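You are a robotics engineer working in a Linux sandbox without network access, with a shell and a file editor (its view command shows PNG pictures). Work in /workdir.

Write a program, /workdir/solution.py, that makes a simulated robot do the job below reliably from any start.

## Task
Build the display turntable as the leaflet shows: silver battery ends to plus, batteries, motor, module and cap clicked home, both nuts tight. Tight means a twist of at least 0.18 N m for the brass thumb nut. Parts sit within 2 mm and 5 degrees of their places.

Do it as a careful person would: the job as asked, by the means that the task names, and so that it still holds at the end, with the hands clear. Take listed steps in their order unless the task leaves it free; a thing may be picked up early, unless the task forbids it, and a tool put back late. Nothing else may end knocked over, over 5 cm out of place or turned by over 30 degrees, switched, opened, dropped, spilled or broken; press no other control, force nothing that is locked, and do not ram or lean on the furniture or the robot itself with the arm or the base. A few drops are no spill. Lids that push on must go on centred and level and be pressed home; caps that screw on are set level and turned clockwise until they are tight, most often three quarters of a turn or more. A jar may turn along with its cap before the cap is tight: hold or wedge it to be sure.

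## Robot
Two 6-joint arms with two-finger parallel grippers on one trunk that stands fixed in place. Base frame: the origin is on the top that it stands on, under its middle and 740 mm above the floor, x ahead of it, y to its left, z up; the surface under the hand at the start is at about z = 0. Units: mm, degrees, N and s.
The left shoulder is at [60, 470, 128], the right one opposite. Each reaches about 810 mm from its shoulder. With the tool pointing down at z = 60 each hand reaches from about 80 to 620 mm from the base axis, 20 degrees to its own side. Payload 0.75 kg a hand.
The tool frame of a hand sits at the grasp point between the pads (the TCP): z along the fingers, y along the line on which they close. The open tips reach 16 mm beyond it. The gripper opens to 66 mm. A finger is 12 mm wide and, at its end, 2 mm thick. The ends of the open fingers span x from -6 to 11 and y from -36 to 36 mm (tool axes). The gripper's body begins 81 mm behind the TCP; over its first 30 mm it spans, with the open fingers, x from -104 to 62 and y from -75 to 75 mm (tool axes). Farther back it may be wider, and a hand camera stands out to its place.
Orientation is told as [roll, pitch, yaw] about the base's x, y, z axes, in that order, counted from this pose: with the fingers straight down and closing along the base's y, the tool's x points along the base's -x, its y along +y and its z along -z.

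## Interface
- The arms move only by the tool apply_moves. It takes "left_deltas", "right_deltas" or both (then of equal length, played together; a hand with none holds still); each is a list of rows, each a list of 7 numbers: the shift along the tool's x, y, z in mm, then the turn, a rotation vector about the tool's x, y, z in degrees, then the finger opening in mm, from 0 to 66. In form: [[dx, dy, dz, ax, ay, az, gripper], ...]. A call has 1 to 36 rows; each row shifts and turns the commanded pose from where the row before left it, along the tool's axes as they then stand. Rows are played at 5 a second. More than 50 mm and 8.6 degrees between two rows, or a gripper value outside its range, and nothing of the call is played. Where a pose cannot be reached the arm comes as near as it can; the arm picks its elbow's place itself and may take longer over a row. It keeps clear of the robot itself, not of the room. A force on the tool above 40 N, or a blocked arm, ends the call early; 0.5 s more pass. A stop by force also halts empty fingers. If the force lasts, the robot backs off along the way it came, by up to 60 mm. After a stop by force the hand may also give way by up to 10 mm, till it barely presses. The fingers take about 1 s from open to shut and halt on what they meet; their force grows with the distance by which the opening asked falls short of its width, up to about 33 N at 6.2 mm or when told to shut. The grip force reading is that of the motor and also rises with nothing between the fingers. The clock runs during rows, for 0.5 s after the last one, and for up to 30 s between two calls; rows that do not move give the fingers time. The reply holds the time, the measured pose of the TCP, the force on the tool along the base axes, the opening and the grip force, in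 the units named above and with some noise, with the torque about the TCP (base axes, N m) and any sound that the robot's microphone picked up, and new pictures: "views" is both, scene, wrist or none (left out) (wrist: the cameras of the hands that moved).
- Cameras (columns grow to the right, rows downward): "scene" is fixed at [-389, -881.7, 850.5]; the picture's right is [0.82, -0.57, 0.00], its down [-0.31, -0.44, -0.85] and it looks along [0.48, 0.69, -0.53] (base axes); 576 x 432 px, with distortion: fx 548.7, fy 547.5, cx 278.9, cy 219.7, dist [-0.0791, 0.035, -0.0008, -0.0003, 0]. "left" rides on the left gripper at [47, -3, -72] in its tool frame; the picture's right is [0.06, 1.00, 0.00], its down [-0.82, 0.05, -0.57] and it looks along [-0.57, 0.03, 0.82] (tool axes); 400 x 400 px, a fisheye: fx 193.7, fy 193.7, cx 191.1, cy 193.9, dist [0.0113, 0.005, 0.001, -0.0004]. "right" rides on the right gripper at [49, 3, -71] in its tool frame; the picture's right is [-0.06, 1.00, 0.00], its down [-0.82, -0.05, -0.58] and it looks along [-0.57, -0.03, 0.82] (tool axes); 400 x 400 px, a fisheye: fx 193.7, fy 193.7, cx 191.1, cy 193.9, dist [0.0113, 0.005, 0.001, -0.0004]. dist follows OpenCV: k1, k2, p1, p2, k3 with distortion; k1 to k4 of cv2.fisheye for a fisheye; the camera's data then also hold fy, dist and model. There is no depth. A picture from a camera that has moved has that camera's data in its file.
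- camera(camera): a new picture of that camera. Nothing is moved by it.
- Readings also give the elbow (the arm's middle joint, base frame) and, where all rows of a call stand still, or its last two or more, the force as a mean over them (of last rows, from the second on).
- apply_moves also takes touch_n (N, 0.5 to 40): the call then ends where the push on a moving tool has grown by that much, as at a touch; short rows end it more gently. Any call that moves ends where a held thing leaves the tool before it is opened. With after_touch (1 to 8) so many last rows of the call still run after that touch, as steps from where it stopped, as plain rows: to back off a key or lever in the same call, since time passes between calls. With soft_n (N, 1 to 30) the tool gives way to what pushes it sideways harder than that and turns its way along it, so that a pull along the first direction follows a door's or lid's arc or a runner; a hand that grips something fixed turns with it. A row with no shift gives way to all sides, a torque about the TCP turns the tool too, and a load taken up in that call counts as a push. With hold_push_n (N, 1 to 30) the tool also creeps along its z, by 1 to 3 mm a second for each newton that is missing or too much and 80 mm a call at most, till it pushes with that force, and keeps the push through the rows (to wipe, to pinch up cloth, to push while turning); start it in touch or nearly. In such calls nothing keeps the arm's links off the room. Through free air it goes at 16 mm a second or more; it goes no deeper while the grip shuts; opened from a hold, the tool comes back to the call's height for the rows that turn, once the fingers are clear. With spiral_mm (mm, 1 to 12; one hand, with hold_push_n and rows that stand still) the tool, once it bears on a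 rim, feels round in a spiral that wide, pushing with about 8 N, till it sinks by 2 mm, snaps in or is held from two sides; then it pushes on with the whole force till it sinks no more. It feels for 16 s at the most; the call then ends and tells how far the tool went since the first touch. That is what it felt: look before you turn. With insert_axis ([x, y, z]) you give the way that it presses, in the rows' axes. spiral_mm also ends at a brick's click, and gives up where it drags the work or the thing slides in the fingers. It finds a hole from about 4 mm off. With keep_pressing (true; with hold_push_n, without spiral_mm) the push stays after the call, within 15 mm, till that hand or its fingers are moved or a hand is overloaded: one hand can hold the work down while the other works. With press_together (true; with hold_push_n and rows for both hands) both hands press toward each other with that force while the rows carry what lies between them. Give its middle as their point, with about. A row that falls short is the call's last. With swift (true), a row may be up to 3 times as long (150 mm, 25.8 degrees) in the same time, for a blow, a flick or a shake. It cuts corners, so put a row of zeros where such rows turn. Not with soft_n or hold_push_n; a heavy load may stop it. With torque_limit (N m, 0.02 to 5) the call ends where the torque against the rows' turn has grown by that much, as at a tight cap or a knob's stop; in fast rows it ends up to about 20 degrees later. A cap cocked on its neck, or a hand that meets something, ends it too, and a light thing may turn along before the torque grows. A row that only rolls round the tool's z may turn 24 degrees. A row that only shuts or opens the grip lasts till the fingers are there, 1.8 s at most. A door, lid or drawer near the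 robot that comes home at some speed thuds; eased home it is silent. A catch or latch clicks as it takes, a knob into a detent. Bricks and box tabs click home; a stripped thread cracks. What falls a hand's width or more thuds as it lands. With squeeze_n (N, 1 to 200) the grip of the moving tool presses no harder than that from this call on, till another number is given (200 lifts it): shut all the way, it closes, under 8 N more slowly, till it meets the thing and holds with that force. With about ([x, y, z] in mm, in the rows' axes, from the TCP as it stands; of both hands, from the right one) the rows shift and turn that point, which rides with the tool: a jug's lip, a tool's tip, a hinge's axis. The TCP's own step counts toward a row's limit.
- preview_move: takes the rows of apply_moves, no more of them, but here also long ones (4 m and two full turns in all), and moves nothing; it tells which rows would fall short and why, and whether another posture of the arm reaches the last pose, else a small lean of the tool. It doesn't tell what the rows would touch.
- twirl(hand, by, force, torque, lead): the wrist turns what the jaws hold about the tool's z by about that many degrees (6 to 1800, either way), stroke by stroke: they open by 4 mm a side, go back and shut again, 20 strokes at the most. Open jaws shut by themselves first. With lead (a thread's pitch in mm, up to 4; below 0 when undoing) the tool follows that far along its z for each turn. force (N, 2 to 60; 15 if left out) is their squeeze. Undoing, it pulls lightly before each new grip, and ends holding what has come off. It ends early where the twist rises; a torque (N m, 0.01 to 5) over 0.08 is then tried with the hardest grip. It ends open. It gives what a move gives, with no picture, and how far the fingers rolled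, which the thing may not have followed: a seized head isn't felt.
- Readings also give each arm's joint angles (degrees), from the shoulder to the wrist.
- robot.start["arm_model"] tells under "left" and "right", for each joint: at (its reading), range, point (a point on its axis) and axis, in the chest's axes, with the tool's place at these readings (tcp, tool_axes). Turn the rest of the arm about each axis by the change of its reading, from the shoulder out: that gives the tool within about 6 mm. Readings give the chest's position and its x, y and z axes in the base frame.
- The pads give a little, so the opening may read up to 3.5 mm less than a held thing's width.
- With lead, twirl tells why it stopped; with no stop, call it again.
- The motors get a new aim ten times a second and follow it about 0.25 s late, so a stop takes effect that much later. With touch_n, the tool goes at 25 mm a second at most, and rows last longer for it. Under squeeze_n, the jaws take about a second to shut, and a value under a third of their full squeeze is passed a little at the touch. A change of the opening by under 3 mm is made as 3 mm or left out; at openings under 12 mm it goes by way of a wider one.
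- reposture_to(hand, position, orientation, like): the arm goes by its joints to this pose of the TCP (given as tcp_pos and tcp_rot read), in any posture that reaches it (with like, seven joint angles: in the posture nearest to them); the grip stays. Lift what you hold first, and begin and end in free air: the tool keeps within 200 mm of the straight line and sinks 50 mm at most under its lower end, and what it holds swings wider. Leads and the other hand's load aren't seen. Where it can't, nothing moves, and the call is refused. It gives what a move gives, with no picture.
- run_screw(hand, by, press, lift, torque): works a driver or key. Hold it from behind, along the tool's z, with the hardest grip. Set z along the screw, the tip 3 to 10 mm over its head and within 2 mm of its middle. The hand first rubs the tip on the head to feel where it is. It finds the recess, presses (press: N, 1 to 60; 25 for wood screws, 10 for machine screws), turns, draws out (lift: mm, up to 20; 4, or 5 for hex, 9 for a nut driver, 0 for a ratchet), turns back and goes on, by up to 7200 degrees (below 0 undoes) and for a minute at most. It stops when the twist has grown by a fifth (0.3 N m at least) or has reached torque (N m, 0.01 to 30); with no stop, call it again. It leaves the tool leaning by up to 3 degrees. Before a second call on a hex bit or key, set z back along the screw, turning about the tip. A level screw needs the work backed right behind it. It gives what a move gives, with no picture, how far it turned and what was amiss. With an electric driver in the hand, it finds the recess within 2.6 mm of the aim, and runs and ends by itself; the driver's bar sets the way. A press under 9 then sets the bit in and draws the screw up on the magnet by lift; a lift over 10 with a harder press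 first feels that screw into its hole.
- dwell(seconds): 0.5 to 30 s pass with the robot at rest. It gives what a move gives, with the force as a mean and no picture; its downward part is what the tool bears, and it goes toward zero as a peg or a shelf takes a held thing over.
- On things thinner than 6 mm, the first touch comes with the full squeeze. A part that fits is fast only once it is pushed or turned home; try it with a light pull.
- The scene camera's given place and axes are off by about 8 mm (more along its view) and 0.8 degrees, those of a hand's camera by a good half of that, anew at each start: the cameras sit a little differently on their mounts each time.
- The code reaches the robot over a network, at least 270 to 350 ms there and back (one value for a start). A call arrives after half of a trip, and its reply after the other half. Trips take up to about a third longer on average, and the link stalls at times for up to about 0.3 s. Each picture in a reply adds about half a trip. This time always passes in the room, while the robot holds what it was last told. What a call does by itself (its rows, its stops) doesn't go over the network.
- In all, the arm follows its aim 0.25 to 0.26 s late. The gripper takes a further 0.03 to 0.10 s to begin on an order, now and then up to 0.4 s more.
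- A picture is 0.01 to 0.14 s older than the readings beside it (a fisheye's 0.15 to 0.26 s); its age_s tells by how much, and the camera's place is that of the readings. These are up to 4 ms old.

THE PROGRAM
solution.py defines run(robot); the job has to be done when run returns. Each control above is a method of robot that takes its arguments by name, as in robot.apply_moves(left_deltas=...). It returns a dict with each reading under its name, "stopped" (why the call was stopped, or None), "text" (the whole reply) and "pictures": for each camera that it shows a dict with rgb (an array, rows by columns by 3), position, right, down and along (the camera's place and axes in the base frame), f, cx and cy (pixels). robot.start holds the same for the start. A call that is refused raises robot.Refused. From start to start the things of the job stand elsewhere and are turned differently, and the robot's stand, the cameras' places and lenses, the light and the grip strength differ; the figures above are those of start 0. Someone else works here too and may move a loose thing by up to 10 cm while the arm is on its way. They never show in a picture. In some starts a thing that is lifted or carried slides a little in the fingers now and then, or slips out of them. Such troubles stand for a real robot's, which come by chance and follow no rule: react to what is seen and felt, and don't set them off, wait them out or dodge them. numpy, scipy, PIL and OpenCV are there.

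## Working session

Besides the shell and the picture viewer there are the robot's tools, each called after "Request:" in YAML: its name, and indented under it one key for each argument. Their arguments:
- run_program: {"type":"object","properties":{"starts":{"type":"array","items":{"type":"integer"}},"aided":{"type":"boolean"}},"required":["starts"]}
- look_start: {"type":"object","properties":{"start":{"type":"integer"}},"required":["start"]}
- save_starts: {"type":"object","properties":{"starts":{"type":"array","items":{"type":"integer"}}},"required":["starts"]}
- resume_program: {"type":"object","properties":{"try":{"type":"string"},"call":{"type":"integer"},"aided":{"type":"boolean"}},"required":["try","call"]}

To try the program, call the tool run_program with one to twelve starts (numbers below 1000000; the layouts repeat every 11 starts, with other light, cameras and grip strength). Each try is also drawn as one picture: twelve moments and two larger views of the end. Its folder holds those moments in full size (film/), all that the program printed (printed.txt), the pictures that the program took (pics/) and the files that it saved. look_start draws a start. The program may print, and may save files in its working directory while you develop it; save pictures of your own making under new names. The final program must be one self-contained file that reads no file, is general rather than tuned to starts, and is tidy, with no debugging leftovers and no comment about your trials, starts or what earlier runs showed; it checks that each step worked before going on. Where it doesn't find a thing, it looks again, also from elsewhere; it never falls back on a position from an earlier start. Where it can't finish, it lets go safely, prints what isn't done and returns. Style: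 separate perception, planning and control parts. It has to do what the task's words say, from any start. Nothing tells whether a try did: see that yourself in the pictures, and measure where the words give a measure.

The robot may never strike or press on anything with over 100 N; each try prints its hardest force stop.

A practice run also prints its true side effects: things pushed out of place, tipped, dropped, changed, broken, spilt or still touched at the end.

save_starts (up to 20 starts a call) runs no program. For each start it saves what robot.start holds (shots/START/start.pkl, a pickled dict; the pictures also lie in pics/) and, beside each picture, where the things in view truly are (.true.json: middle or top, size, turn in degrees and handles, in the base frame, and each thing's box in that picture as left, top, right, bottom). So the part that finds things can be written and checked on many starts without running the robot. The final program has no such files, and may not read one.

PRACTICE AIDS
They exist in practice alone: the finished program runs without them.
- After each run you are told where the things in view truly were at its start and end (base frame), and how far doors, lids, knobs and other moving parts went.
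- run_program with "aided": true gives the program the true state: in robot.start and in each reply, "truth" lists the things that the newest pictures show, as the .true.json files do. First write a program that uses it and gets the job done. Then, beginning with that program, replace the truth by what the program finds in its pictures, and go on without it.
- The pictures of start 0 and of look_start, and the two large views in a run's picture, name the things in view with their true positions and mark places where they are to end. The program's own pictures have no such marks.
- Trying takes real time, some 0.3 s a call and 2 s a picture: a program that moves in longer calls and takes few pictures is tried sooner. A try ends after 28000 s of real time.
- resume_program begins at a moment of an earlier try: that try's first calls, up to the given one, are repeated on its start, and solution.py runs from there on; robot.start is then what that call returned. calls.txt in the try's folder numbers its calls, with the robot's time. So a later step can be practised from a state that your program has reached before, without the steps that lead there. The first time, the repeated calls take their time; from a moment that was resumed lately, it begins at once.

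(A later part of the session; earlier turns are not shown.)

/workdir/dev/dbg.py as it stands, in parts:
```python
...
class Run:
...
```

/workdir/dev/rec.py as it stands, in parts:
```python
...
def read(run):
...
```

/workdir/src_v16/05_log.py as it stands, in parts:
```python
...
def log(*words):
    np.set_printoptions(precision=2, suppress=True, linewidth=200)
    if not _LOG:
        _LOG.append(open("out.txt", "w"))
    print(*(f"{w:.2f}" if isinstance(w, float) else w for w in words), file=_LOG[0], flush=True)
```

```bash
cd /workdir/dev && cat rec.py && cat tools.py | head -60 && cat dbg.py | head -40
```

```text
import pickle, time
class Rec:
    """Logs every call and reply of a try."""
    def __init__(s, robot):
        s._r=robot; s.start=robot.start; s.Refused=robot.Refused
        s._f=open('log.pkl','wb'); s.n=0; s.t0=time.time(); s._put('start',{},robot.start)
    def _put(s,name,k,r):
        pickle.dump(dict(name=name,args=k,reply=r,n=s.n,wall=time.time()-s.t0),s._f); s._f.flush()
    def __getattr__(s,name):
        def call(**k):
            s.n+=1
            r=getattr(s._r,name)(**k); s._put(name,k,r); return r
        return call
    def note(s,tag,**k): s._put('note:'+tag,k,None)
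def read(run):
    import glob
    p=glob.glob(f'/workdir/runs/{run}*/log.pkl')[0]
    out=[]
    with open(p,'rb') as f:
        while True:
            try: out.append(pickle.load(f))
            except (EOFError,pickle.UnpicklingError): return out
from lib import *
import lib, rec, pickle, time
np.set_printoptions(precision=2,suppress=True,linewidth=200)
class Fake:
    def __init__(s,start): s.start=start
def pictures_of(log):
    """arms, [(side, Picture, entry)]"""
    arms={s:Arm(Fake(log[0]['reply']),s) for s in('left','right')};out=[]
    for e in log:
        r=e['reply']
        if not r or 'left_tcp_pos' not in r: continue
        for s,c in r['pictures'].items():
            if s in arms:
                a=arms[s];a._take(r);out.append((s,Picture(c,a.joints,a.width,a.calibration),e))
    return arms,out
def draw(p,items,k=3,crop=True,size=None,pad=25):
    im=cv2.resize(p.rgb,None,fx=k,fy=k,interpolation=cv2.INTER_CUBIC);U=[]
    for it,col in zip(items,[(255,0,255),(0,255,0),(0,255,255),(255,255,0)]*9):
        sh,fr=it[:2];c=visible_contour(sh,fr,p,it[2] if len(it)>2 else ());uv=p.project(carry(fr,c[0]));U.append(uv)
        for a in uv: cv2.circle(im,tuple(((a+.5)*k-.5).round().astype(int)),1 if k>4 else 0,col,-1)
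    if crop and len(U[0]):
        m=(U[0].min(0)+U[0].max(0))/2*k;h=int((np.ptp(U[0],axis=0).max()/2+pad)*k)
        im=cv2.getRectSubPix(im,(2*h,2*h),(float(round(m[0]))+.5,float(round(m[1]))+.5))
    return cv2.resize(im,(size,size),interpolation=cv2.INTER_AREA) if size else im
def sheet(ims,cols,path='/workdir/pics/a.png'):
    ims=list(ims)
    while len(ims)%cols: ims.append(ims[0]*0)
    cv2.imwrite(path,np.vstack([np.hstack(ims[i:i+cols]) for i in range(0,len(ims),cols)])[:,:,::-1])
def label(im,t):
    im=np.ascontiguousarray(im);cv2.putText(im,t,(2,13),0,.45,(0,0,0),3);cv2.putText(im,t,(2,13),0,.45,(255,255,255),1);return im
def calibrated(run):
    """arms, pictures with the note of their call; calibration redone from 'calib' pictures"""
    import os
    log=rec.read(run);arms,P=pictures_of(log)
    notes={e['n']:e for e in log if e['name'].startswith('note')}
    cache=f'/workdir/dev/cal_{run}.pkl'
    if os.path.exists(cache): vals=pickle.load(open(cache,'rb'))
    else:
        vals={}
        for side,a in arms.items():
            c=a.calibration;ps=[(p,e) for s,p,e in P if s==side]
            f=find_fingers(ps[0][0]);c.add_fingers(ps[0][0],f);c.solve()
            for p,e in ps:
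                if notes.get(e['n'],{}).get('name')!='note:calib': continue
                p.locate(c)
                f=(c.chassis_views and search_chassis(p,[c.chassis])) or search_chassis(p,chassis_guesses(p))
                if f: c.add_chassis(p,f);c.solve()
            vals[side]=c.values
        pickle.dump(vals,open(cache,'wb'))
    out=[]
    for s,a in arms.items(): a.calibration.adopt(vals[s])
    for s,p,e in P:
        p.locate(arms[s].calibration);p.side=s;p.n=e['n'];n=notes.get(e['n'],{})
        p.tag=n.get('name','note:')[5:];p.thing=n.get('args',{}).get('thing');p.truth=e['reply'].get('truth');out.append(p)
    return arms,out
def crop(p,point,mm,size):
    uv=p.project(np.array(point,float));h=mm/length(p.eye-point)*p.focal[0]
    k=size/(2*h);M=np.array([[k,0,size/2-k*uv[0]],[0,k,size/2-k*uv[1]]])
    return cv2.warpAffine(p.rgb,M,(size,size),flags=cv2.INTER_CUBIC)
def uncache(ps):
"""helpers for full runs: R=Run('029_start14'); R.pic(n) -> Picture of call n; R.w(step)"""
from tools import *
import glob,pickle,lib
KINDS={k.name:k for k,_ in LEAFLET}
class U(pickle.Unpickler):
    def persistent_load(s,i): return None if i[0]=='robot' else getattr(lib,i[1]) if i[0]=='class' else KINDS[i[1]]
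class Run:
    def __init__(s,run,lo=0,hi=10**9):
        s.dir=glob.glob(f'/workdir/runs/{run}*')[0]; s.log={}; s.notes=[]
        with open(s.dir+'/log.pkl','rb') as f:
            while True:
                try: e=pickle.load(f)
                except (EOFError,pickle.UnpicklingError): break
                if e["name"].startswith("note"): s.notes.append(e)
                elif lo<=e["n"]<=hi and e["reply"]: s.log[e["n"]]=e
                if e['n']>hi: break
        s.b=s.state(min(int(p.split('_')[-1][:-4]) for p in glob.glob(s.dir+'/state_*.pkl')))
        s.arms={a.side:a for a in s.b.crew.arms}
    def state(s,i): return U(open(f'{s.dir}/state_{i}.pkl','rb')).load()
    def w(s,i): return s.state(i).crew.workplace
    def pic(s,n):
        r=s.log[n]['reply']; side=[k for k in r['pictures'] if k in s.arms][0]; a=s.arms[side]; a._take(r); p=a.picture(); p.side=side; p.n=n; p.truth=r.get('truth'); return p
    def pics(s,lo=0,hi=10**9): return [s.pic(n) for n,e in s.log.items() if lo<=n<=hi and n and e['reply'].get('pictures')]
    def hand(s,n,side): a=s.arms[side]; a._take(s.log[n]['reply']); return a.hand
class Pk(pickle.Pickler):
    def persistent_id(s,o): return ('kind',o.name) if isinstance(o,Kind) else None
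def save(o,f): Pk(open(f,'wb')).dump(o)
def load(f): return U(open(f,'rb')).load()
```

```bash
cd /workdir && for x in "047_start117:STEP 2" "047_start118:STEP 3" "043_start89:STEP 3" "039_start49:STEP 2"; do d=${x%%:*}; s=${x##*:}; echo "== $d"; grep -a -A140 "^$s " runs/$d/out.txt | awk 'NR>1 && /^STEP/{exit} {print}' | grep -av glide | cut -c1-170 | head -48; done
```

```text
== 047_start117
STEP 2 module call 120 sim 338.30 wall 257.52 cpu 29.80
  inspect left [('module', [356.2, 246.1, 8.2], 0, np.float64(0.71))]
PLAN module left 0.30 (0.0, 18) None
  track [-0.17  0.18 -0.02  0.11  0.34 -0.31] 0.67 0.67 113
  track [-0.05 -0.19  0.1   0.16  0.17  0.27] 0.60 0.60 113
  miss [ 0.01 -0.49 -0.46] [ 0.76 -0.46  2.71]
  closed 17.20 [ 0.89 -1.35  4.3 ]
  inhand [-0.16  0.03 -0.08  0.    1.14  0.06] 0.67 0.68
    pic 137 held [ 1.69 -0.19 19.31] tilt 1.20 w 17.20 [([421.0, 130.0, 69.0], 2)] 
  chassis [-0.11  0.3  -0.22 -0.07  0.01 -0.11] 0.68 331
  at [-0.14  0.35  9.01]
  down 5.54 
     push 6.00 [ 2.98 -2.72  5.44] [0.12 0.05 0.19] [-1.4  0.2  7.8] 
     push 11.00 [ 2.91 -2.75  5.33] [ 0.02 -0.05  0.2 ] [ 1.7 -1.2 13.3] 
     push 16.00 [ 2.91 -2.75  5.23] [ 0.02 -0.05  0.2 ] [-2.1  2.4 17.8] 
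     push 21.00 [ 2.85 -2.94  5.02] [ 0.02 -0.15  0.1 ] [-1.4  1.  21.3] 
     push 26.00 [ 2.75 -2.94  4.82] [ 0.02 -0.15  0.1 ] [ 2.2 -2.  26.9] 
     push 31.00 [ 2.75 -2.97  4.42] [-0.08 -0.15  0.11] [ 5.3 -4.4 33.2] 
     push 33.00 [ 2.86 -3.1   3.72] [-0.18 -0.16  0.11] [ 5.  -4.4 32.9] 
     push 33.00 [ 2.86 -3.1   3.42] [-0.18 -0.16  0.11] [ 1.5 -1.5 33.9] 
  inhand [-0.11 -0.04  1.89 -0.    0.73  0.09] 0.48 0.69
  inhand [-0.13 -0.01  1.88 -0.01  0.81  0.11] 0.48 0.67
  SLID [-0.13 -0.01  1.88 -0.01  0.81  0.11]
    pic 158 held [ 1.79 -0.21 17.43] tilt 0.71 w 17.20 [([419.0, 127.0, 76.0], 1)] 
  inhand [-0.04  0.01 -0.08 -0.    0.39  0.07] 0.70 0.71
    pic 159 held [ 1.79 -0.21 17.43] tilt 0.31 w 17.20 [([417.0, 127.0, 61.0], 1)] 
  chassis [ 0.04  0.01 -0.2  -0.12  0.03 -0.  ] 0.66 343
  at [-0.49 -0.39  8.52]
  down 5.12 
     push 6.00 [-0.19 -0.9   5.02] [-0.08 -0.06 -0.15] [-0.4  0.7  7.9] 
     push 11.00 [-0.09 -0.57  4.42] [ 0.03 -0.06 -0.15] [ 0.6  0.1 11.8] 
     push 16.00 [-0.22 -0.34  4.13] [ 0.12  0.04 -0.16] [-3.6  1.9 16.2] 
     push 21.00 [-0.19 -0.33  3.92] [ 0.13 -0.06 -0.15] [ 4.1 -4.5 23.2] 
     push 26.00 [-0.25  0.14  3.61] [ 0.02 -0.16 -0.24] [ 4.5 -5.  29.1] 
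  !! 176 ['heard: snap', 'stopped in row 2 (left hand): the force on the tool passed its limit at 40 N (the readings are from after the stop); the commanded pose is now t
  chassis [-0.05  0.02 -0.27 -0.06  0.03  0.04] 0.68 881
  seated [-0.6  -0.11 -1.74 -0.68  0.83  0.47] 0.69 1.00 235
== 047_start118
STEP 3 motor call 377 sim 543.80 wall 456.96 cpu 58.25
  inspect left [('nut', [276.9, 369.2, 10.3], 0, np.float64(0.74)), ('motor', [250.6, 259.0, 10.8], 0, np.float64(0.61)), ('ball', [197.9, 239.1, 0.7], 0, np.float64(0.54
PLAN motor left 0.12 (0.0, 25) None
  track [ 0.44 -0.46 -0.08  0.18 -0.04  0.  ] 0.59 0.59 125
  track [-1.08  0.76 -0.04  0.64 -0.15 -0.  ] 0.45 0.45 125
  miss [ 0.86 -0.81 -0.13] [ 0.41 -0.61  2.86]
  closed 24.30 [-2.3   2.33  3.41]
  inhand [0.11 0.05 0.06 0.02 0.03 0.01] 0.44 0.44
    pic 394 held [ 0.9  -0.05 27.65] tilt 1.00 w 24.30 [([331.0, 99.0, 71.0], 3)] 
  chassis [-0.2   0.22 -0.03 -0.03  0.02  0.  ] 0.59 348
  at [ 0.38 -0.23 10.85]
  down 8.96 
     push 6.00 [ 1.82 -2.35  8.26] [-0.03  0.11 -0.24] [ 3.  -2.3  9.7] 
     push 11.00 [ 0.88 -1.63  7.28] [ 0.03  0.19 -0.24] [-0.9  0.3 11.3] 
     push 11.00 [ 0.19 -0.58  6.2 ] [ 0.14  0.36 -0.14] [ 1.1 -2.1 13.8] 
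     push 6.00 [ 0.13 -0.43  6.11] [ 0.22  0.3  -0.13] [ 1.5 -1.4 12.1] 
     push 11.00 [-0.56 -0.08  5.57] [-0.06  0.25 -0.15] [ 1.4 -2.8 14.7] 
     push 16.00 [-2.71  1.54  2.91] [ 0.17  0.22 -0.24] [ 1.5 -1.8 18.5] 
     push 16.00 [-2.77  1.42  2.73] [-0.28 -0.09 -0.26] [ 2.2 -3.3 18.8] 
     push 21.00 [-2.81  1.3   2.52] [-0.32 -0.2   0.14] [ 1. -1. 22.] 
     push 26.00 [-3.26  1.6   0.85] [-0.13 -0.08  0.15] [ 1.2 -1.3 25.3] 
     push 26.00 [-3.26  1.5   0.35] [-0.13 -0.08  0.15] [ 1.4 -1.3 24.5] 
     push 31.00 [-3.61  1.72 -2.75] [-0.07  0.    0.14] [ 3.1 -3.  26.9] 
     push 31.00 [-3.71  1.62 -3.45] [-0.07  0.    0.14] [ 3.9 -4.9 34.6] 
     push 33.00 [-3.71  1.62 -3.45] [-0.07  0.    0.14] [ 1.4 -3.  34.4] 
     push 33.00 [-3.71  1.62 -3.55] [-0.07  0.    0.14] [ 1.44 -2.27 33.94] 
  chassis [ 0.32  0.04  0.14 -0.01  0.08  0.01] 0.61 920
  seated [-3.93  2.11  1.19  1.5   3.2   0.  ] 0.44 1.00 197
     push 6.00 [-0.33  0.55  5.24] [-0.1  -0.04  0.09] [-2.6  3.6  8.6] 
     push 11.00 [-0.12  0.12  5.12] [-0.19 -0.09  0.09] [ 0.6 -1.6 13.1] 
     push 16.00 [-0.22  0.22  4.92] [-0.19 -0.09  0.09] [-0.6  1.4 15.5] 
     push 21.00 [-0.14  0.08  4.76] [-0.01  0.   -0.  ] [-2.4  3.3 21.2] 
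     push 26.00 [-0.12 -0.45  4.64] [-0.1  -0.04 -0.01] [ 0.   0.3 27.5] 
     push 31.00 [-0.12 -0.54  4.53] [-0.1  -0.04 -0.01] [ 0.5 -0.3 34.4] 
     push 33.00 [-0.12 -0.54  4.43] [-0.1  -0.04 -0.01] [ 1.2 -0.8 35.7] 
     push 33.00 [-0.12 -0.45  4.44] [-0.1  -0.04 -0.01] [-0.7  2.6 34.6] 
  chassis [-0.62  0.14  0.15  0.08  0.09  0.07] 0.60 1112
  seated [-3.07  2.34  0.76  1.54  3.51  0.  ] 0.51 1.00 190
     push 6.00 [-0.33  0.91  5.19] [0.08 0.04 0.02] [-2.5  3.6  7.5] 
     push 11.00 [ 0.51 -0.59  5.2 ] [-0.28 -0.14  0.02] [ 2.2 -2.3 10.9] 
     push 16.00 [-0.12  0.49  5.16] [-0.01 -0.    0.02] [-0.3  1.3 16.3] 
     push 21.00 [ 0.45 -0.57  4.89] [-0.23 -0.22 -0.08] [ 4.5 -7.3 21.8] 
     push 26.00 [-0.74  1.24  4.81] [ 0.17  0.09 -0.08] [-2.9  4.7 25.1] 
     push 31.00 [ 0.24 -0.15  4.42] [-0.15 -0.18 -0.08] [ 1.4 -2.1 29.9] 
     push 33.00 [ 0.34 -0.44  4.32] [-0.14 -0.18 -0.08] [-1.1  2.1 31.1] 
     push 33.00 [ 0.44 -0.44  4.21] [-0.15 -0.18 -0.08] [-1.4  1.4 31.2] 
  chassis [ 0.6  -0.25  0.11  0.    0.02 -0.08] 0.62 1089
  seated [-4.23  1.91  2.09 -1.67  4.89 -0.03] 0.53 1.00 198
== 043_start89
STEP 3 motor call 211 sim 528.80 wall 343.02 cpu 39.02
  inspect left [('ball', [231.5, 303.3, 11.3], 0, np.float64(0.58))]
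  strays [([237.0, 412.0, 16.0], 1, np.float64(0.29)), ([238.0, 412.0, 16.0], 1, np.float64(0.29)), ([238.0, 412.0, 16.0], 0, np.float64(0.29))]
  strays [([218.0, 407.0, 49.0], 107, np.float64(0.16)), ([242.0, 426.0, 50.0], 148, np.float64(0.11)), ([241.0, 387.0, 24.0], 97, np.float64(0.1))]
TROUBLE the motor is not where it was seen
  inspect left [('motor', [234.4, 346.0, 7.3], 0, np.float64(0.6)), ('ball', [241.2, 241.3, 10.7], 0, np.float64(0.64)), ('ball', [231.5, 304.2, 11.3], 0, np.float64(0.54
PLAN motor left 0.12 (0.0, 25) None
  track [ 0.11 -0.43  0.03 -0.18  0.46  0.  ] 0.54 0.54 125
  track [ 0.68  0.67  0.24  0.43  0.26 -0.  ] 0.41 0.41 117
  miss [-0.69  0.96 -0.8 ] [ 1.52 -0.2   2.66]
  closed 24.20 [-0.02  0.3   4.33]
  inhand [-0.11  0.12 -0.17  0.15  0.25  0.  ] 0.39 0.41
    pic 249 held [ 1.59  0.67 25.58] tilt 1.13 w 24.20 [([328.0, 97.0, 75.0], 4)] ERR left motor| 0.44 0.34 -2.99 -0.20 0.51
  chassis [-0.25  1.23 -0.15  0.05 -0.14 -0.03] 0.62 400
  at [-0.59  0.17 10.7 ]
  down 3.15 
     push 6.00 [0.38 0.23 2.96] [-0.26 -0.25  0.06] [-1.6  2.6  6.3] 
     push 11.00 [ 0.49 -0.06  1.11] [-0.02 -0.05  0.07] [-0.5  0.1  9.7] 
     push 11.00 [ 0.53  0.06 -1.18] [0.03 0.04 0.06] [ 1.8 -2.8  7.4] 
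     push 11.00 [ 0.63  0.22 -1.66] [0.17 0.07 0.07] [ 0.9 -2.  14.7] 
     push 16.00 [ 0.42  0.35 -1.88] [0.03 0.04 0.06] [-1.   1.7 18.4] 
     push 21.00 [ 0.46  0.32 -2.  ] [-0.02 -0.04  0.06] [ 1.8 -1.9 22.8] 
     push 26.00 [ 0.52  0.28 -2.11] [-0.11  0.02  0.05] [ 3.1 -4.  29.9] 
     push 31.00 [ 0.52  0.28 -2.21] [-0.11  0.02  0.05] [ 0.9 -2.4 33.6] 
     push 33.00 [ 0.52  0.28 -2.31] [-0.11  0.02  0.05] [ 0.9 -2.4 35. ] 
     push 33.00 [ 0.52  0.28 -2.31] [-0.11  0.02  0.05] [ 1.2 -2.4 34.3] 
  chassis [-0.01 -0.4  -0.02  0.15 -0.15  0.11] 0.61 996
  seated [ 0.73  1.51  1.21  3.31 -4.23  0.  ] 0.63 1.00 192
  chassis [-0.2   0.17  0.04  0.13 -0.14 -0.1 ] 0.63 1109
  seated [ 1.65  0.71 -0.51  3.53 -5.31  0.02] 0.65 1.00 187
== 039_start49
STEP 2 module call 400 sim 427.70 wall 270.06 cpu 31.86
  inspect left [('module', [282.5, 413.9, -0.2], 11, np.float64(0.68))]
PLAN module left 4.08 (6.0, 32) None
  track [-0.27  0.46  0.08  1.03  0.26  0.4 ] 0.68 0.68 123
  track [-0.03  1.16 -0.06  1.71  0.49 -0.93] 0.63 0.63 123
  miss [-0.62 -0.08 -0.21] [1.41 1.68 2.83]
  closed 31.60 [-2.37  1.58  4.29]
  inhand [0.06 0.4  0.13 3.25 0.06 0.  ] 0.65 0.72
    pic 424 held [ 0.71 -0.07 20.96] tilt 1.21 w 31.60 [([418.0, 29.0, 72.0], 5)] 
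  chassis [ 0.1   0.4  -0.34  0.03  0.02  0.07] 0.71 428
  at [-0.1   0.14  8.38]
  down 5.69 
     push 6.00 [-0.17  0.65  5.26] [-0.13  0.02 -0.  ] [-1.6  3.   4.8] 
     push 11.00 [-0.21  1.22  4.44] [0.07 0.12 0.  ] [ 0.  -0.1 10. ] 
     push 16.00 [-0.32  0.28  3.77] [-0.33 -0.08  0.02] [ 5.7 -6.5 17.4] 
     push 21.00 [-0.33  0.32  3.66] [-0.23 -0.08  0.02] [ 1.1 -2.1 21.2] 
     push 26.00 [-0.33  0.36  2.54] [-0.13 -0.08 -0.07] [-2.   2.9 23.6] 
     push 26.00 [-0.44  0.4   2.13] [-0.03 -0.08 -0.07] [-0.8  0.  25. ] 
     push 31.00 [-0.84  0.4   1.43] [-0.03 -0.08 -0.16] [-2.5  1.7 26.3] 
     push 33.00 [-0.66  0.3  -0.76] [-0.04  0.01 -0.26] [ 2.  -1.7 28.7] 
     push 33.00 [-0.66  0.3  -0.86] [-0.04  0.01 -0.25] [ 0.6 -0.6 30.5] 
     push 33.00 [-0.77  0.34 -1.08] [ 0.07  0.01 -0.25] [ 0.  -0.3 30.3] 
  chassis [ 0.12 -0.06 -0.1  -0.03  0.02 -0.03] 0.68 790
  seated [-0.6  -0.53  1.76 -2.77  2.48  0.79] 0.72 1.00 286
     push 6.00 [-1.19  0.31  2.3 ] [0.15 0.22 0.04] [ 2.3 -3.5  9.4] 
     push 6.00 [-1.21  0.27  2.21] [-0.05  0.01 -0.09] [ 3.6 -5.7 10.5] 
     push 11.00 [-1.24  0.26  2.22] [-0.05  0.12  0.  ] [-2.2  5.7 10.9] 
     push 16.00 [-1.38  0.16  2.13] [-0.04  0.22  0.1 ] [ 1.5 -1.5 16.8] 
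     push 21.00 [-1.47  0.13  2.04] [-0.14  0.22  0.08] [ 1.4 -2.1 21. ] 
     push 26.00 [-1.57  0.11  1.95] [-0.23  0.23  0.26] [ 3.  -3.3 28.2] 
     push 31.00 [-1.67  0.01  1.85] [-0.23  0.23  0.26] [ 1.4 -0.2 29.8] 
     push 33.00 [-2.   -0.52  1.47] [-0.32  0.33  0.33] [ 1.3  0.  31.7] 
     push 33.00 [-2.   -0.52  1.37] [-0.32  0.33  0.33] [ 1.3  0.8 31.8] 
  chassis [-0.06 -0.02  0.01 -0.02 -0.03 -0.03] 0.68 806
  seated [-0.28 -0.13 -0.1   1.77  1.98  0.69] 0.74 1.00 286
```

```bash
cd /workdir/dev && cat > t261.py <<'EOF'
from dbg import *
import sys
for run,word,lo,hi in [('047_start120','motor',195,330),('043_start89','motor',245,330),('039_start49','module',420,520),('047_start118','motor',390,520)]:
    R=Run(run,lo,hi); print('==',run); last=None
    for n,e in R.log.items():
        r=e['reply']
        if r.get('heard'): print(n,'heard',r['heard'])
        for t in r.get('truth') or []:
            if word in t['name'] and r.get('pictures'):
                s=(t['centre'],t['tilt'],t['yaw'])
                if s!=last: print(n,s,end='; ')
                last=s
    print()
print(t.keys())
EOF
python3 t261.py 2>&1 | cut -c1-900
```

```text
== 047_start120
195 ([404.0, 131.0, 22.0], 0, 25.0); 197 ([403.0, 131.0, 22.0], 0, 25.0); 198 ([402.0, 131.0, 52.0], 0, 25.0); 199 ([278.0, -49.0, 77.0], 3, 40.0); 224 ([275.0, -52.0, 36.0], 14, 56.0); 246 ([275.0, -50.0, 36.0], 28, 55.0); 273 ([275.0, -50.0, 36.0], 25, 63.0); 319 ([275.0, -50.0, 36.0], 24, 62.0); 
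== 043_start89
245 ([240.0, 344.0, 22.0], 0, -13.0); 248 ([241.0, 344.0, 52.0], 0, -13.0); 249 ([328.0, 97.0, 75.0], 4, -12.0); 276 ([326.0, 100.0, 34.0], 3, -13.0); 291 heard snap
295 ([327.0, 100.0, 33.0], 1, -13.0); 
== 039_start49
420 ([279.0, 422.0, 9.0], 0, -3.0); 422 ([278.0, 423.0, 9.0], 0, -3.0); 423 ([278.0, 422.0, 38.0], 0, -3.0); 424 ([418.0, 29.0, 72.0], 5, -89.0); 450 ([417.0, 30.0, 32.0], 0, -90.0); 475 ([416.0, 30.0, 30.0], 3, -90.0); 509 heard snap
513 ([417.0, 30.0, 30.0], 2, -90.0); 
== 047_start118
390 ([258.0, 259.0, 22.0], 0, 104.0); 392 ([258.0, 260.0, 22.0], 0, 104.0); 393 ([259.0, 259.0, 51.0], 0, 104.0); 394 ([331.0, 99.0, 71.0], 3, 119.0); 421 ([325.0, 101.0, 36.0], 29, 113.0); 446 ([325.0, 101.0, 36.0], 28, 112.0); 471 ([324.0, 102.0, 36.0], 26, 112.0); 496 ([325.0, 102.0, 36.0], 22, 113.0); 512 ([324.0, 102.0, 38.0], 19, 113.0); 513 ([323.0, 103.0, 67.0], 19, 113.0); 514 ([185.0, 44.0, 52.0], 1, 74.0); 
dict_keys(['name', 'centre', 'size', 'yaw', 'tilt', 'foot_top_z'])
```

```bash
cd /workdir/dev && cat > t262.py <<'EOF'
import glob,re,sys
import numpy as np
np.set_printoptions(precision=1,suppress=True,linewidth=200)
for K in sys.argv[1:]:
  out=[]
  for d in sorted(glob.glob('../runs/04[3-9]_start*')+glob.glob('../runs/039_start*')):
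    try: L=open(d+'/out.txt',errors='ignore').read()
    except: continue
    for blk in re.split(r'(?m)^STEP ',L)[1:]:
        if blk.split()[1]!=K: continue
        for seg in re.split(r'(?m)^  down ',blk)[1:]:
            ls=seg.split('\n'); D=float(ls[0].split()[0]); P=[]; snap='snap' in ls[0]
            for l in ls[1:]:
                if 'heard: snap' in l or (l.startswith('     push') and 'snap' in l): snap=True
                if not l.startswith('     push'): break
                P.append([float(l.split()[1])]+[float(x) for x in re.findall(r'\[([^\]]*)\]',l)[0].split()])
            P=np.array(P).reshape(-1,4)
            out.append((D,snap,d[8:],P))
  out.sort(key=lambda o:o[0])
  print(K,len(out),'D pct',np.percentile([o[0] for o in out if o[1]],[0,10,50,90,100]))
  for D,s,d,P in out:
    lat=np.hypot(P[:,1],P[:,2]) if len(P) else np.zeros(1)
    if not s or D>6.3 or lat.max()>1.9: print(' ',d,'D',D,'snap' if s else 'NO',' '.join(f'{p[0]:.0f}:{l:.1f}/{p[3]:.1f}' for p,l in zip(P,lat))[:150])
EOF
python3 t262.py motor module battery cap; grep -ah "ERR .* motor" ../runs/04[3-7]*/out.txt ../runs/039*/out.txt | sed 's/.*ERR//' | awk -F'|' '{print $2}' | python3 -c "
import sys,numpy as np
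a=np.loadtxt(sys.stdin);print(len(a),a.mean(0).round(2),a.std(0).round(2))"
```

```text
motor 58 D pct [2.  3.6 5.1 7.5 9.1]
  043_start89 D 3.15 NO 6:0.4/3.0 11:0.5/1.1 11:0.5/-1.2 11:0.7/-1.7 16:0.5/-1.9 21:0.6/-2.0 26:0.6/-2.1 31:0.6/-2.2 33:0.6/-2.3 33:0.6/-2.3
  046_start111 D 6.33 snap 6:0.7/4.8 6:0.5/2.6 6:0.5/2.2 11:0.8/1.6 16:0.3/-2.1
  043_start88 D 6.39 snap 6:0.6/5.2 6:0.6/5.1 11:0.8/4.0 11:0.8/3.6 16:0.5/0.1
  047_start132 D 6.4 snap 6:1.0/6.0 6:0.8/5.5 11:1.0/4.1 11:1.0/3.6 16:1.0/0.7
  045_start92 D 6.45 snap 6:1.0/6.0 6:1.1/5.9 11:0.8/4.5 11:0.9/4.0 16:1.1/0.7
  043_start86 D 6.53 snap 6:0.3/4.9 6:0.3/3.3 6:0.3/3.1 11:0.5/2.3 16:0.2/-1.5
  047_start120 D 7.0 NO 6:1.8/2.6 6:1.7/2.7 11:1.7/2.7 16:1.9/1.0 16:2.6/-2.4 16:2.7/-2.4 21:2.7/-2.4 26:2.7/-2.5 31:2.9/-2.6 33:2.8/-2.6 33:2.8/-2.6
  045_start100 D 7.08 snap 6:0.7/5.5 6:0.6/5.3 11:0.4/3.9 11:0.4/3.5 16:0.4/-0.6
  046_start109 D 7.32 snap 6:0.7/5.7 6:0.6/3.9 6:0.5/3.4 11:0.5/3.1 16:0.3/-1.1
  046_start107 D 7.53 snap 6:1.0/6.1 6:1.0/5.9 11:0.9/5.0 16:0.8/0.2
  047_start143 D 7.55 snap 6:0.8/6.3 6:0.7/5.3 6:0.8/5.1 11:0.7/3.4 11:0.6/0.3
  047_start121 D 7.66 snap 6:0.9/6.4 6:0.4/5.8 6:0.3/5.5 11:0.6/3.6 11:0.6/3.2 16:0.6/-0.0
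  046_start106 D 8.02 snap 6:1.2/6.7 6:1.2/6.4 11:1.2/5.4 6:1.3/5.3 11:1.3/4.5 16:1.2/1.2
  046_start110 D 8.19 snap 6:1.1/6.6 6:0.8/6.0 6:0.8/5.7 11:0.8/3.9 11:0.7/0.9
  047_start117 D 8.28 snap 6:0.8/6.5 6:0.8/6.1 6:0.7/6.0 11:0.7/4.0 11:0.7/3.8 16:0.7/0.3
  047_start118 D 8.96 NO 6:3.0/8.3 11:1.9/7.3 11:0.6/6.2 6:0.4/6.1 11:0.6/5.6 16:3.1/2.9 16:3.1/2.7 21:3.1/2.5 26:3.6/0.8 26:3.6/0.3 31:4.0/-2.8 31:4.0/-3.5 33:4.0/-3.5 33:4.0
  046_start108 D 9.09 snap 6:0.9/7.7 6:0.8/7.5 11:0.9/5.8 6:0.9/5.5 11:1.0/5.2 16:0.6/1.8
module 69 D pct [3.2 3.9 4.9 5.6 5.9]
  046_start111 D 5.05 NO 6:0.5/5.1 11:0.5/4.9 16:0.5/4.7 21:0.5/4.4 26:0.4/4.2 31:0.3/4.0 33:0.2/3.7 33:0.3/3.5
  043_start90 D 5.06 NO 6:3.9/5.0 11:3.9/5.0 16:3.8/4.8 21:3.8/4.8 26:3.7/4.7 31:3.8/4.6 33:3.7/4.0 33:3.7/3.6
  046_start111 D 5.07 NO 6:0.6/4.9 11:0.4/4.4 16:0.4/4.2 21:0.3/4.0 26:0.5/3.8 31:0.5/3.7 33:0.4/3.5 33:0.3/3.4
  039_start54 D 5.23 NO 6:3.0/5.1 11:3.0/5.1 16:3.0/5.0 21:3.0/4.9 26:3.0/4.8 31:3.3/4.4 33:3.3/4.3 33:3.1/4.3
  043_start89 D 5.4 NO 6:0.2/5.3 11:0.1/5.0 16:0.1/4.8 21:0.2/4.5 26:0.3/4.3 31:0.4/4.0 33:0.4/3.6 33:0.5/3.4
  047_start120 D 5.45 NO 6:3.8/5.4 11:3.8/5.3 16:3.7/5.2 21:3.9/5.0 26:3.8/5.0 31:3.7/4.7 33:3.6/4.5 33:3.6/4.1
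  047_start117 D 5.54 NO 6:4.0/5.4 11:4.0/5.3 16:4.0/5.2 21:4.1/5.0 26:4.0/4.8 31:4.0/4.4 33:4.2/3.7 33:4.2/3.4
  039_start49 D 5.69 NO 6:0.7/5.3 11:1.2/4.4 16:0.4/3.8 21:0.5/3.7 26:0.5/2.5 26:0.6/2.1 31:0.9/1.4 33:0.7/-0.8 33:0.7/-0.9 33:0.8/-1.1
  043_start90 D 5.76 snap 6:1.2/5.3 11:1.2/5.2 16:1.2/5.0 21:2.1/4.0 26:2.5/-0.5
  039_start50 D 5.86 NO 6:2.4/5.9 11:2.3/5.9 16:2.4/5.8 21:2.3/5.7 26:2.3/5.6 31:2.3/5.5 33:2.3/5.5 33:2.3/5.5
  043_start90 D 5.99 NO 6:1.8/6.0 11:1.9/5.9 16:1.9/5.7 21:2.0/5.6 26:1.9/5.5 31:1.8/5.1 33:1.8/4.8 33:1.7/4.6
  039_start55 D 6.14 NO 6:0.6/4.5 6:0.7/4.4 11:0.6/3.7 16:0.6/3.5 21:0.5/3.5 26:0.5/3.2 31:0.2/2.8 33:0.2/2.6 33:0.2/2.3
battery 117 D pct [-0.3  3.3  4.3  5.3  6.7]
  047_start118 D 6.65 snap 6:4.7/6.6 11:4.1/6.0 6:3.9/6.0 11:3.7/5.8 16:0.5/-0.6
cap 54 D pct [3.3 5.  6.1 7.1 9.1]
  047_start143 D 4.79 snap 6:0.9/4.7 11:1.4/3.5 11:1.4/3.0 16:2.1/-1.0
  039_start54 D 4.94 snap 6:2.3/5.1 11:3.7/4.3 16:3.8/0.3
  043_start86 D 4.98 snap 6:1.1/4.9 11:2.0/4.0 16:2.8/-0.8
  043_start81 D 5.28 snap 6:1.7/5.0 11:1.8/2.8 11:1.9/2.6 16:2.0/1.6 16:2.2/1.1 21:3.4/-5.0
  046_start112 D 5.52 snap 6:0.7/5.5 11:1.3/4.1 11:1.3/3.9 16:2.0/-0.2
  039_start55 D 5.6 snap 6:1.0/5.3 11:1.7/3.6 11:1.9/3.5 16:2.4/-0.8
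  045_start101 D 5.72 snap 6:2.8/5.8 11:2.6/3.4 11:2.9/3.3 16:3.8/-0.7
  045_start98 D 5.75 snap 6:1.0/5.7 11:0.6/4.8 16:2.0/1.3
  039_start44 D 5.88 snap 6:1.2/5.8 11:1.6/5.3 16:3.1/-0.1
  043_start90 D 5.97 snap 6:0.7/6.0 11:1.2/4.8 11:1.2/4.0 16:2.6/-0.1
  046_start109 D 6.0 snap 6:1.6/6.0 11:1.9/5.0 16:2.3/0.2
  039_start47 D 6.12 snap 6:0.3/6.0 11:1.3/5.2 16:2.7/1.1
  047_start123 D 6.13 snap 6:0.8/6.0 11:1.2/3.4 11:1.2/3.1 16:2.4/-0.1
  047_start121 D 6.32 snap 6:1.0/5.6 6:0.9/5.5 11:1.7/4.0 11:1.5/3.0 11:2.6/0.2
  039_start49 D 6.36 snap 6:0.6/6.5 11:1.2/5.1 6:0.4/4.8 11:0.6/4.4 16:1.3/3.5 21:1.9/-1.7
  047_start122 D 6.36 snap 6:0.1/6.2 6:0.1/6.1 11:1.1/5.6 16:1.7/3.5 16:2.4/-0.4
  046_start104 D 6.49 snap 6:0.4/6.2 6:0.3/6.1 11:0.6/5.0 11:0.5/4.5 16:1.0/-0.1
  046_start111 D 6.53 snap 6:0.7/6.3 11:0.7/5.2 6:0.7/5.2 11:0.7/4.6 16:1.1/0.6
  047_start132 D 6.54 snap 6:0.3/6.3 11:0.3/5.1 6:0.1/5.1 11:0.2/4.6 16:1.3/0.4
  047_start117 D 6.55 snap 6:1.0/6.1 6:1.1/6.1 11:1.7/4.5 11:1.6/4.1 16:2.4/-0.4
  047_start115 D 6.57 snap 6:0.4/6.0 6:0.4/6.0 11:1.0/4.8 11:1.0/4.5 16:2.6/0.3
  045_start92 D 6.6 snap 6:2.2/6.5 11:2.2/4.9 6:2.1/4.8 11:1.7/4.1 16:2.4/-0.2
  045_start95 D 6.62 snap 6:0.6/6.4 11:0.7/4.5 6:1.0/4.5 11:1.3/4.2 16:1.9/0.2
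  046_start105 D 6.75 snap 6:0.4/6.7 11:0.3/4.8 6:0.3/4.5 11:0.8/1.6
  045_start96 D 6.77 snap 6:0.6/6.6 11:0.3/4.4 6:0.2/4.6 11:0.2/4.2 16:1.1/0.6
  045_start93 D 6.85 snap 6:0.5/6.2 6:0.7/5.1 6:0.8/4.8 11:0.4/4.6 16:1.3/0.3
  043_start88 D 6.88 snap 6:0.5/6.5 11:1.0/5.0 6:0.3/4.6 11:0.7/4.1 16:2.2/0.1
  046_start114 D 6.89 snap 6:2.5/6.7 11:2.7/4.4 6:2.7/4.5 11:2.6/4.3 16:2.9/0.1
  045_start94 D 6.91 snap 6:0.2/6.4 11:1.0/5.4 6:0.8/5.0 11:1.4/3.7 11:1.5/3.7 16:2.5/0.0
  046_start113 D 6.93 snap 6:1.5/6.2 6:1.1/5.7 11:1.6/3.8 11:2.4/1.1
  047_start116 D 7.0 snap 6:0.9/6.8 11:1.1/5.1 6:1.3/5.0 11:1.7/4.7 16:2.1/0.7
  046_start103 D 7.13 snap 6:2.7/6.8 11:2.0/4.5 6:2.5/4.6 11:2.3/4.2 16:2.9/-0.1
  039_start48 D 7.3 snap 6:2.1/7.1 11:2.7/4.6 6:1.2/4.5 11:1.7/4.4 16:3.0/0.2
  043_start80 D 7.54 snap 6:0.5/6.9 11:1.1/6.3 6:1.1/6.0 11:2.0/2.8
  043_start79 D 7.68 snap 6:0.7/7.7 11:0.8/5.3 6:0.3/5.2 11:0.9/5.2 16:2.2/1.7
  043_start82 D 7.78 snap 6:0.8/6.7 6:0.4/6.4 11:1.1/5.0 6:1.5/4.9 11:3.1/1.1
  043_start89 D 9.08 snap 6:0.1/7.9 6:0.1/7.3 11:0.7/4.8 6:0.7/4.8 11:0.5/3.5 11:0.5/1.4
33 [ 0.3  -0.39 -1.34 -0.45 -0.18] [0.67 0.52 0.89 0.74 0.43]
```

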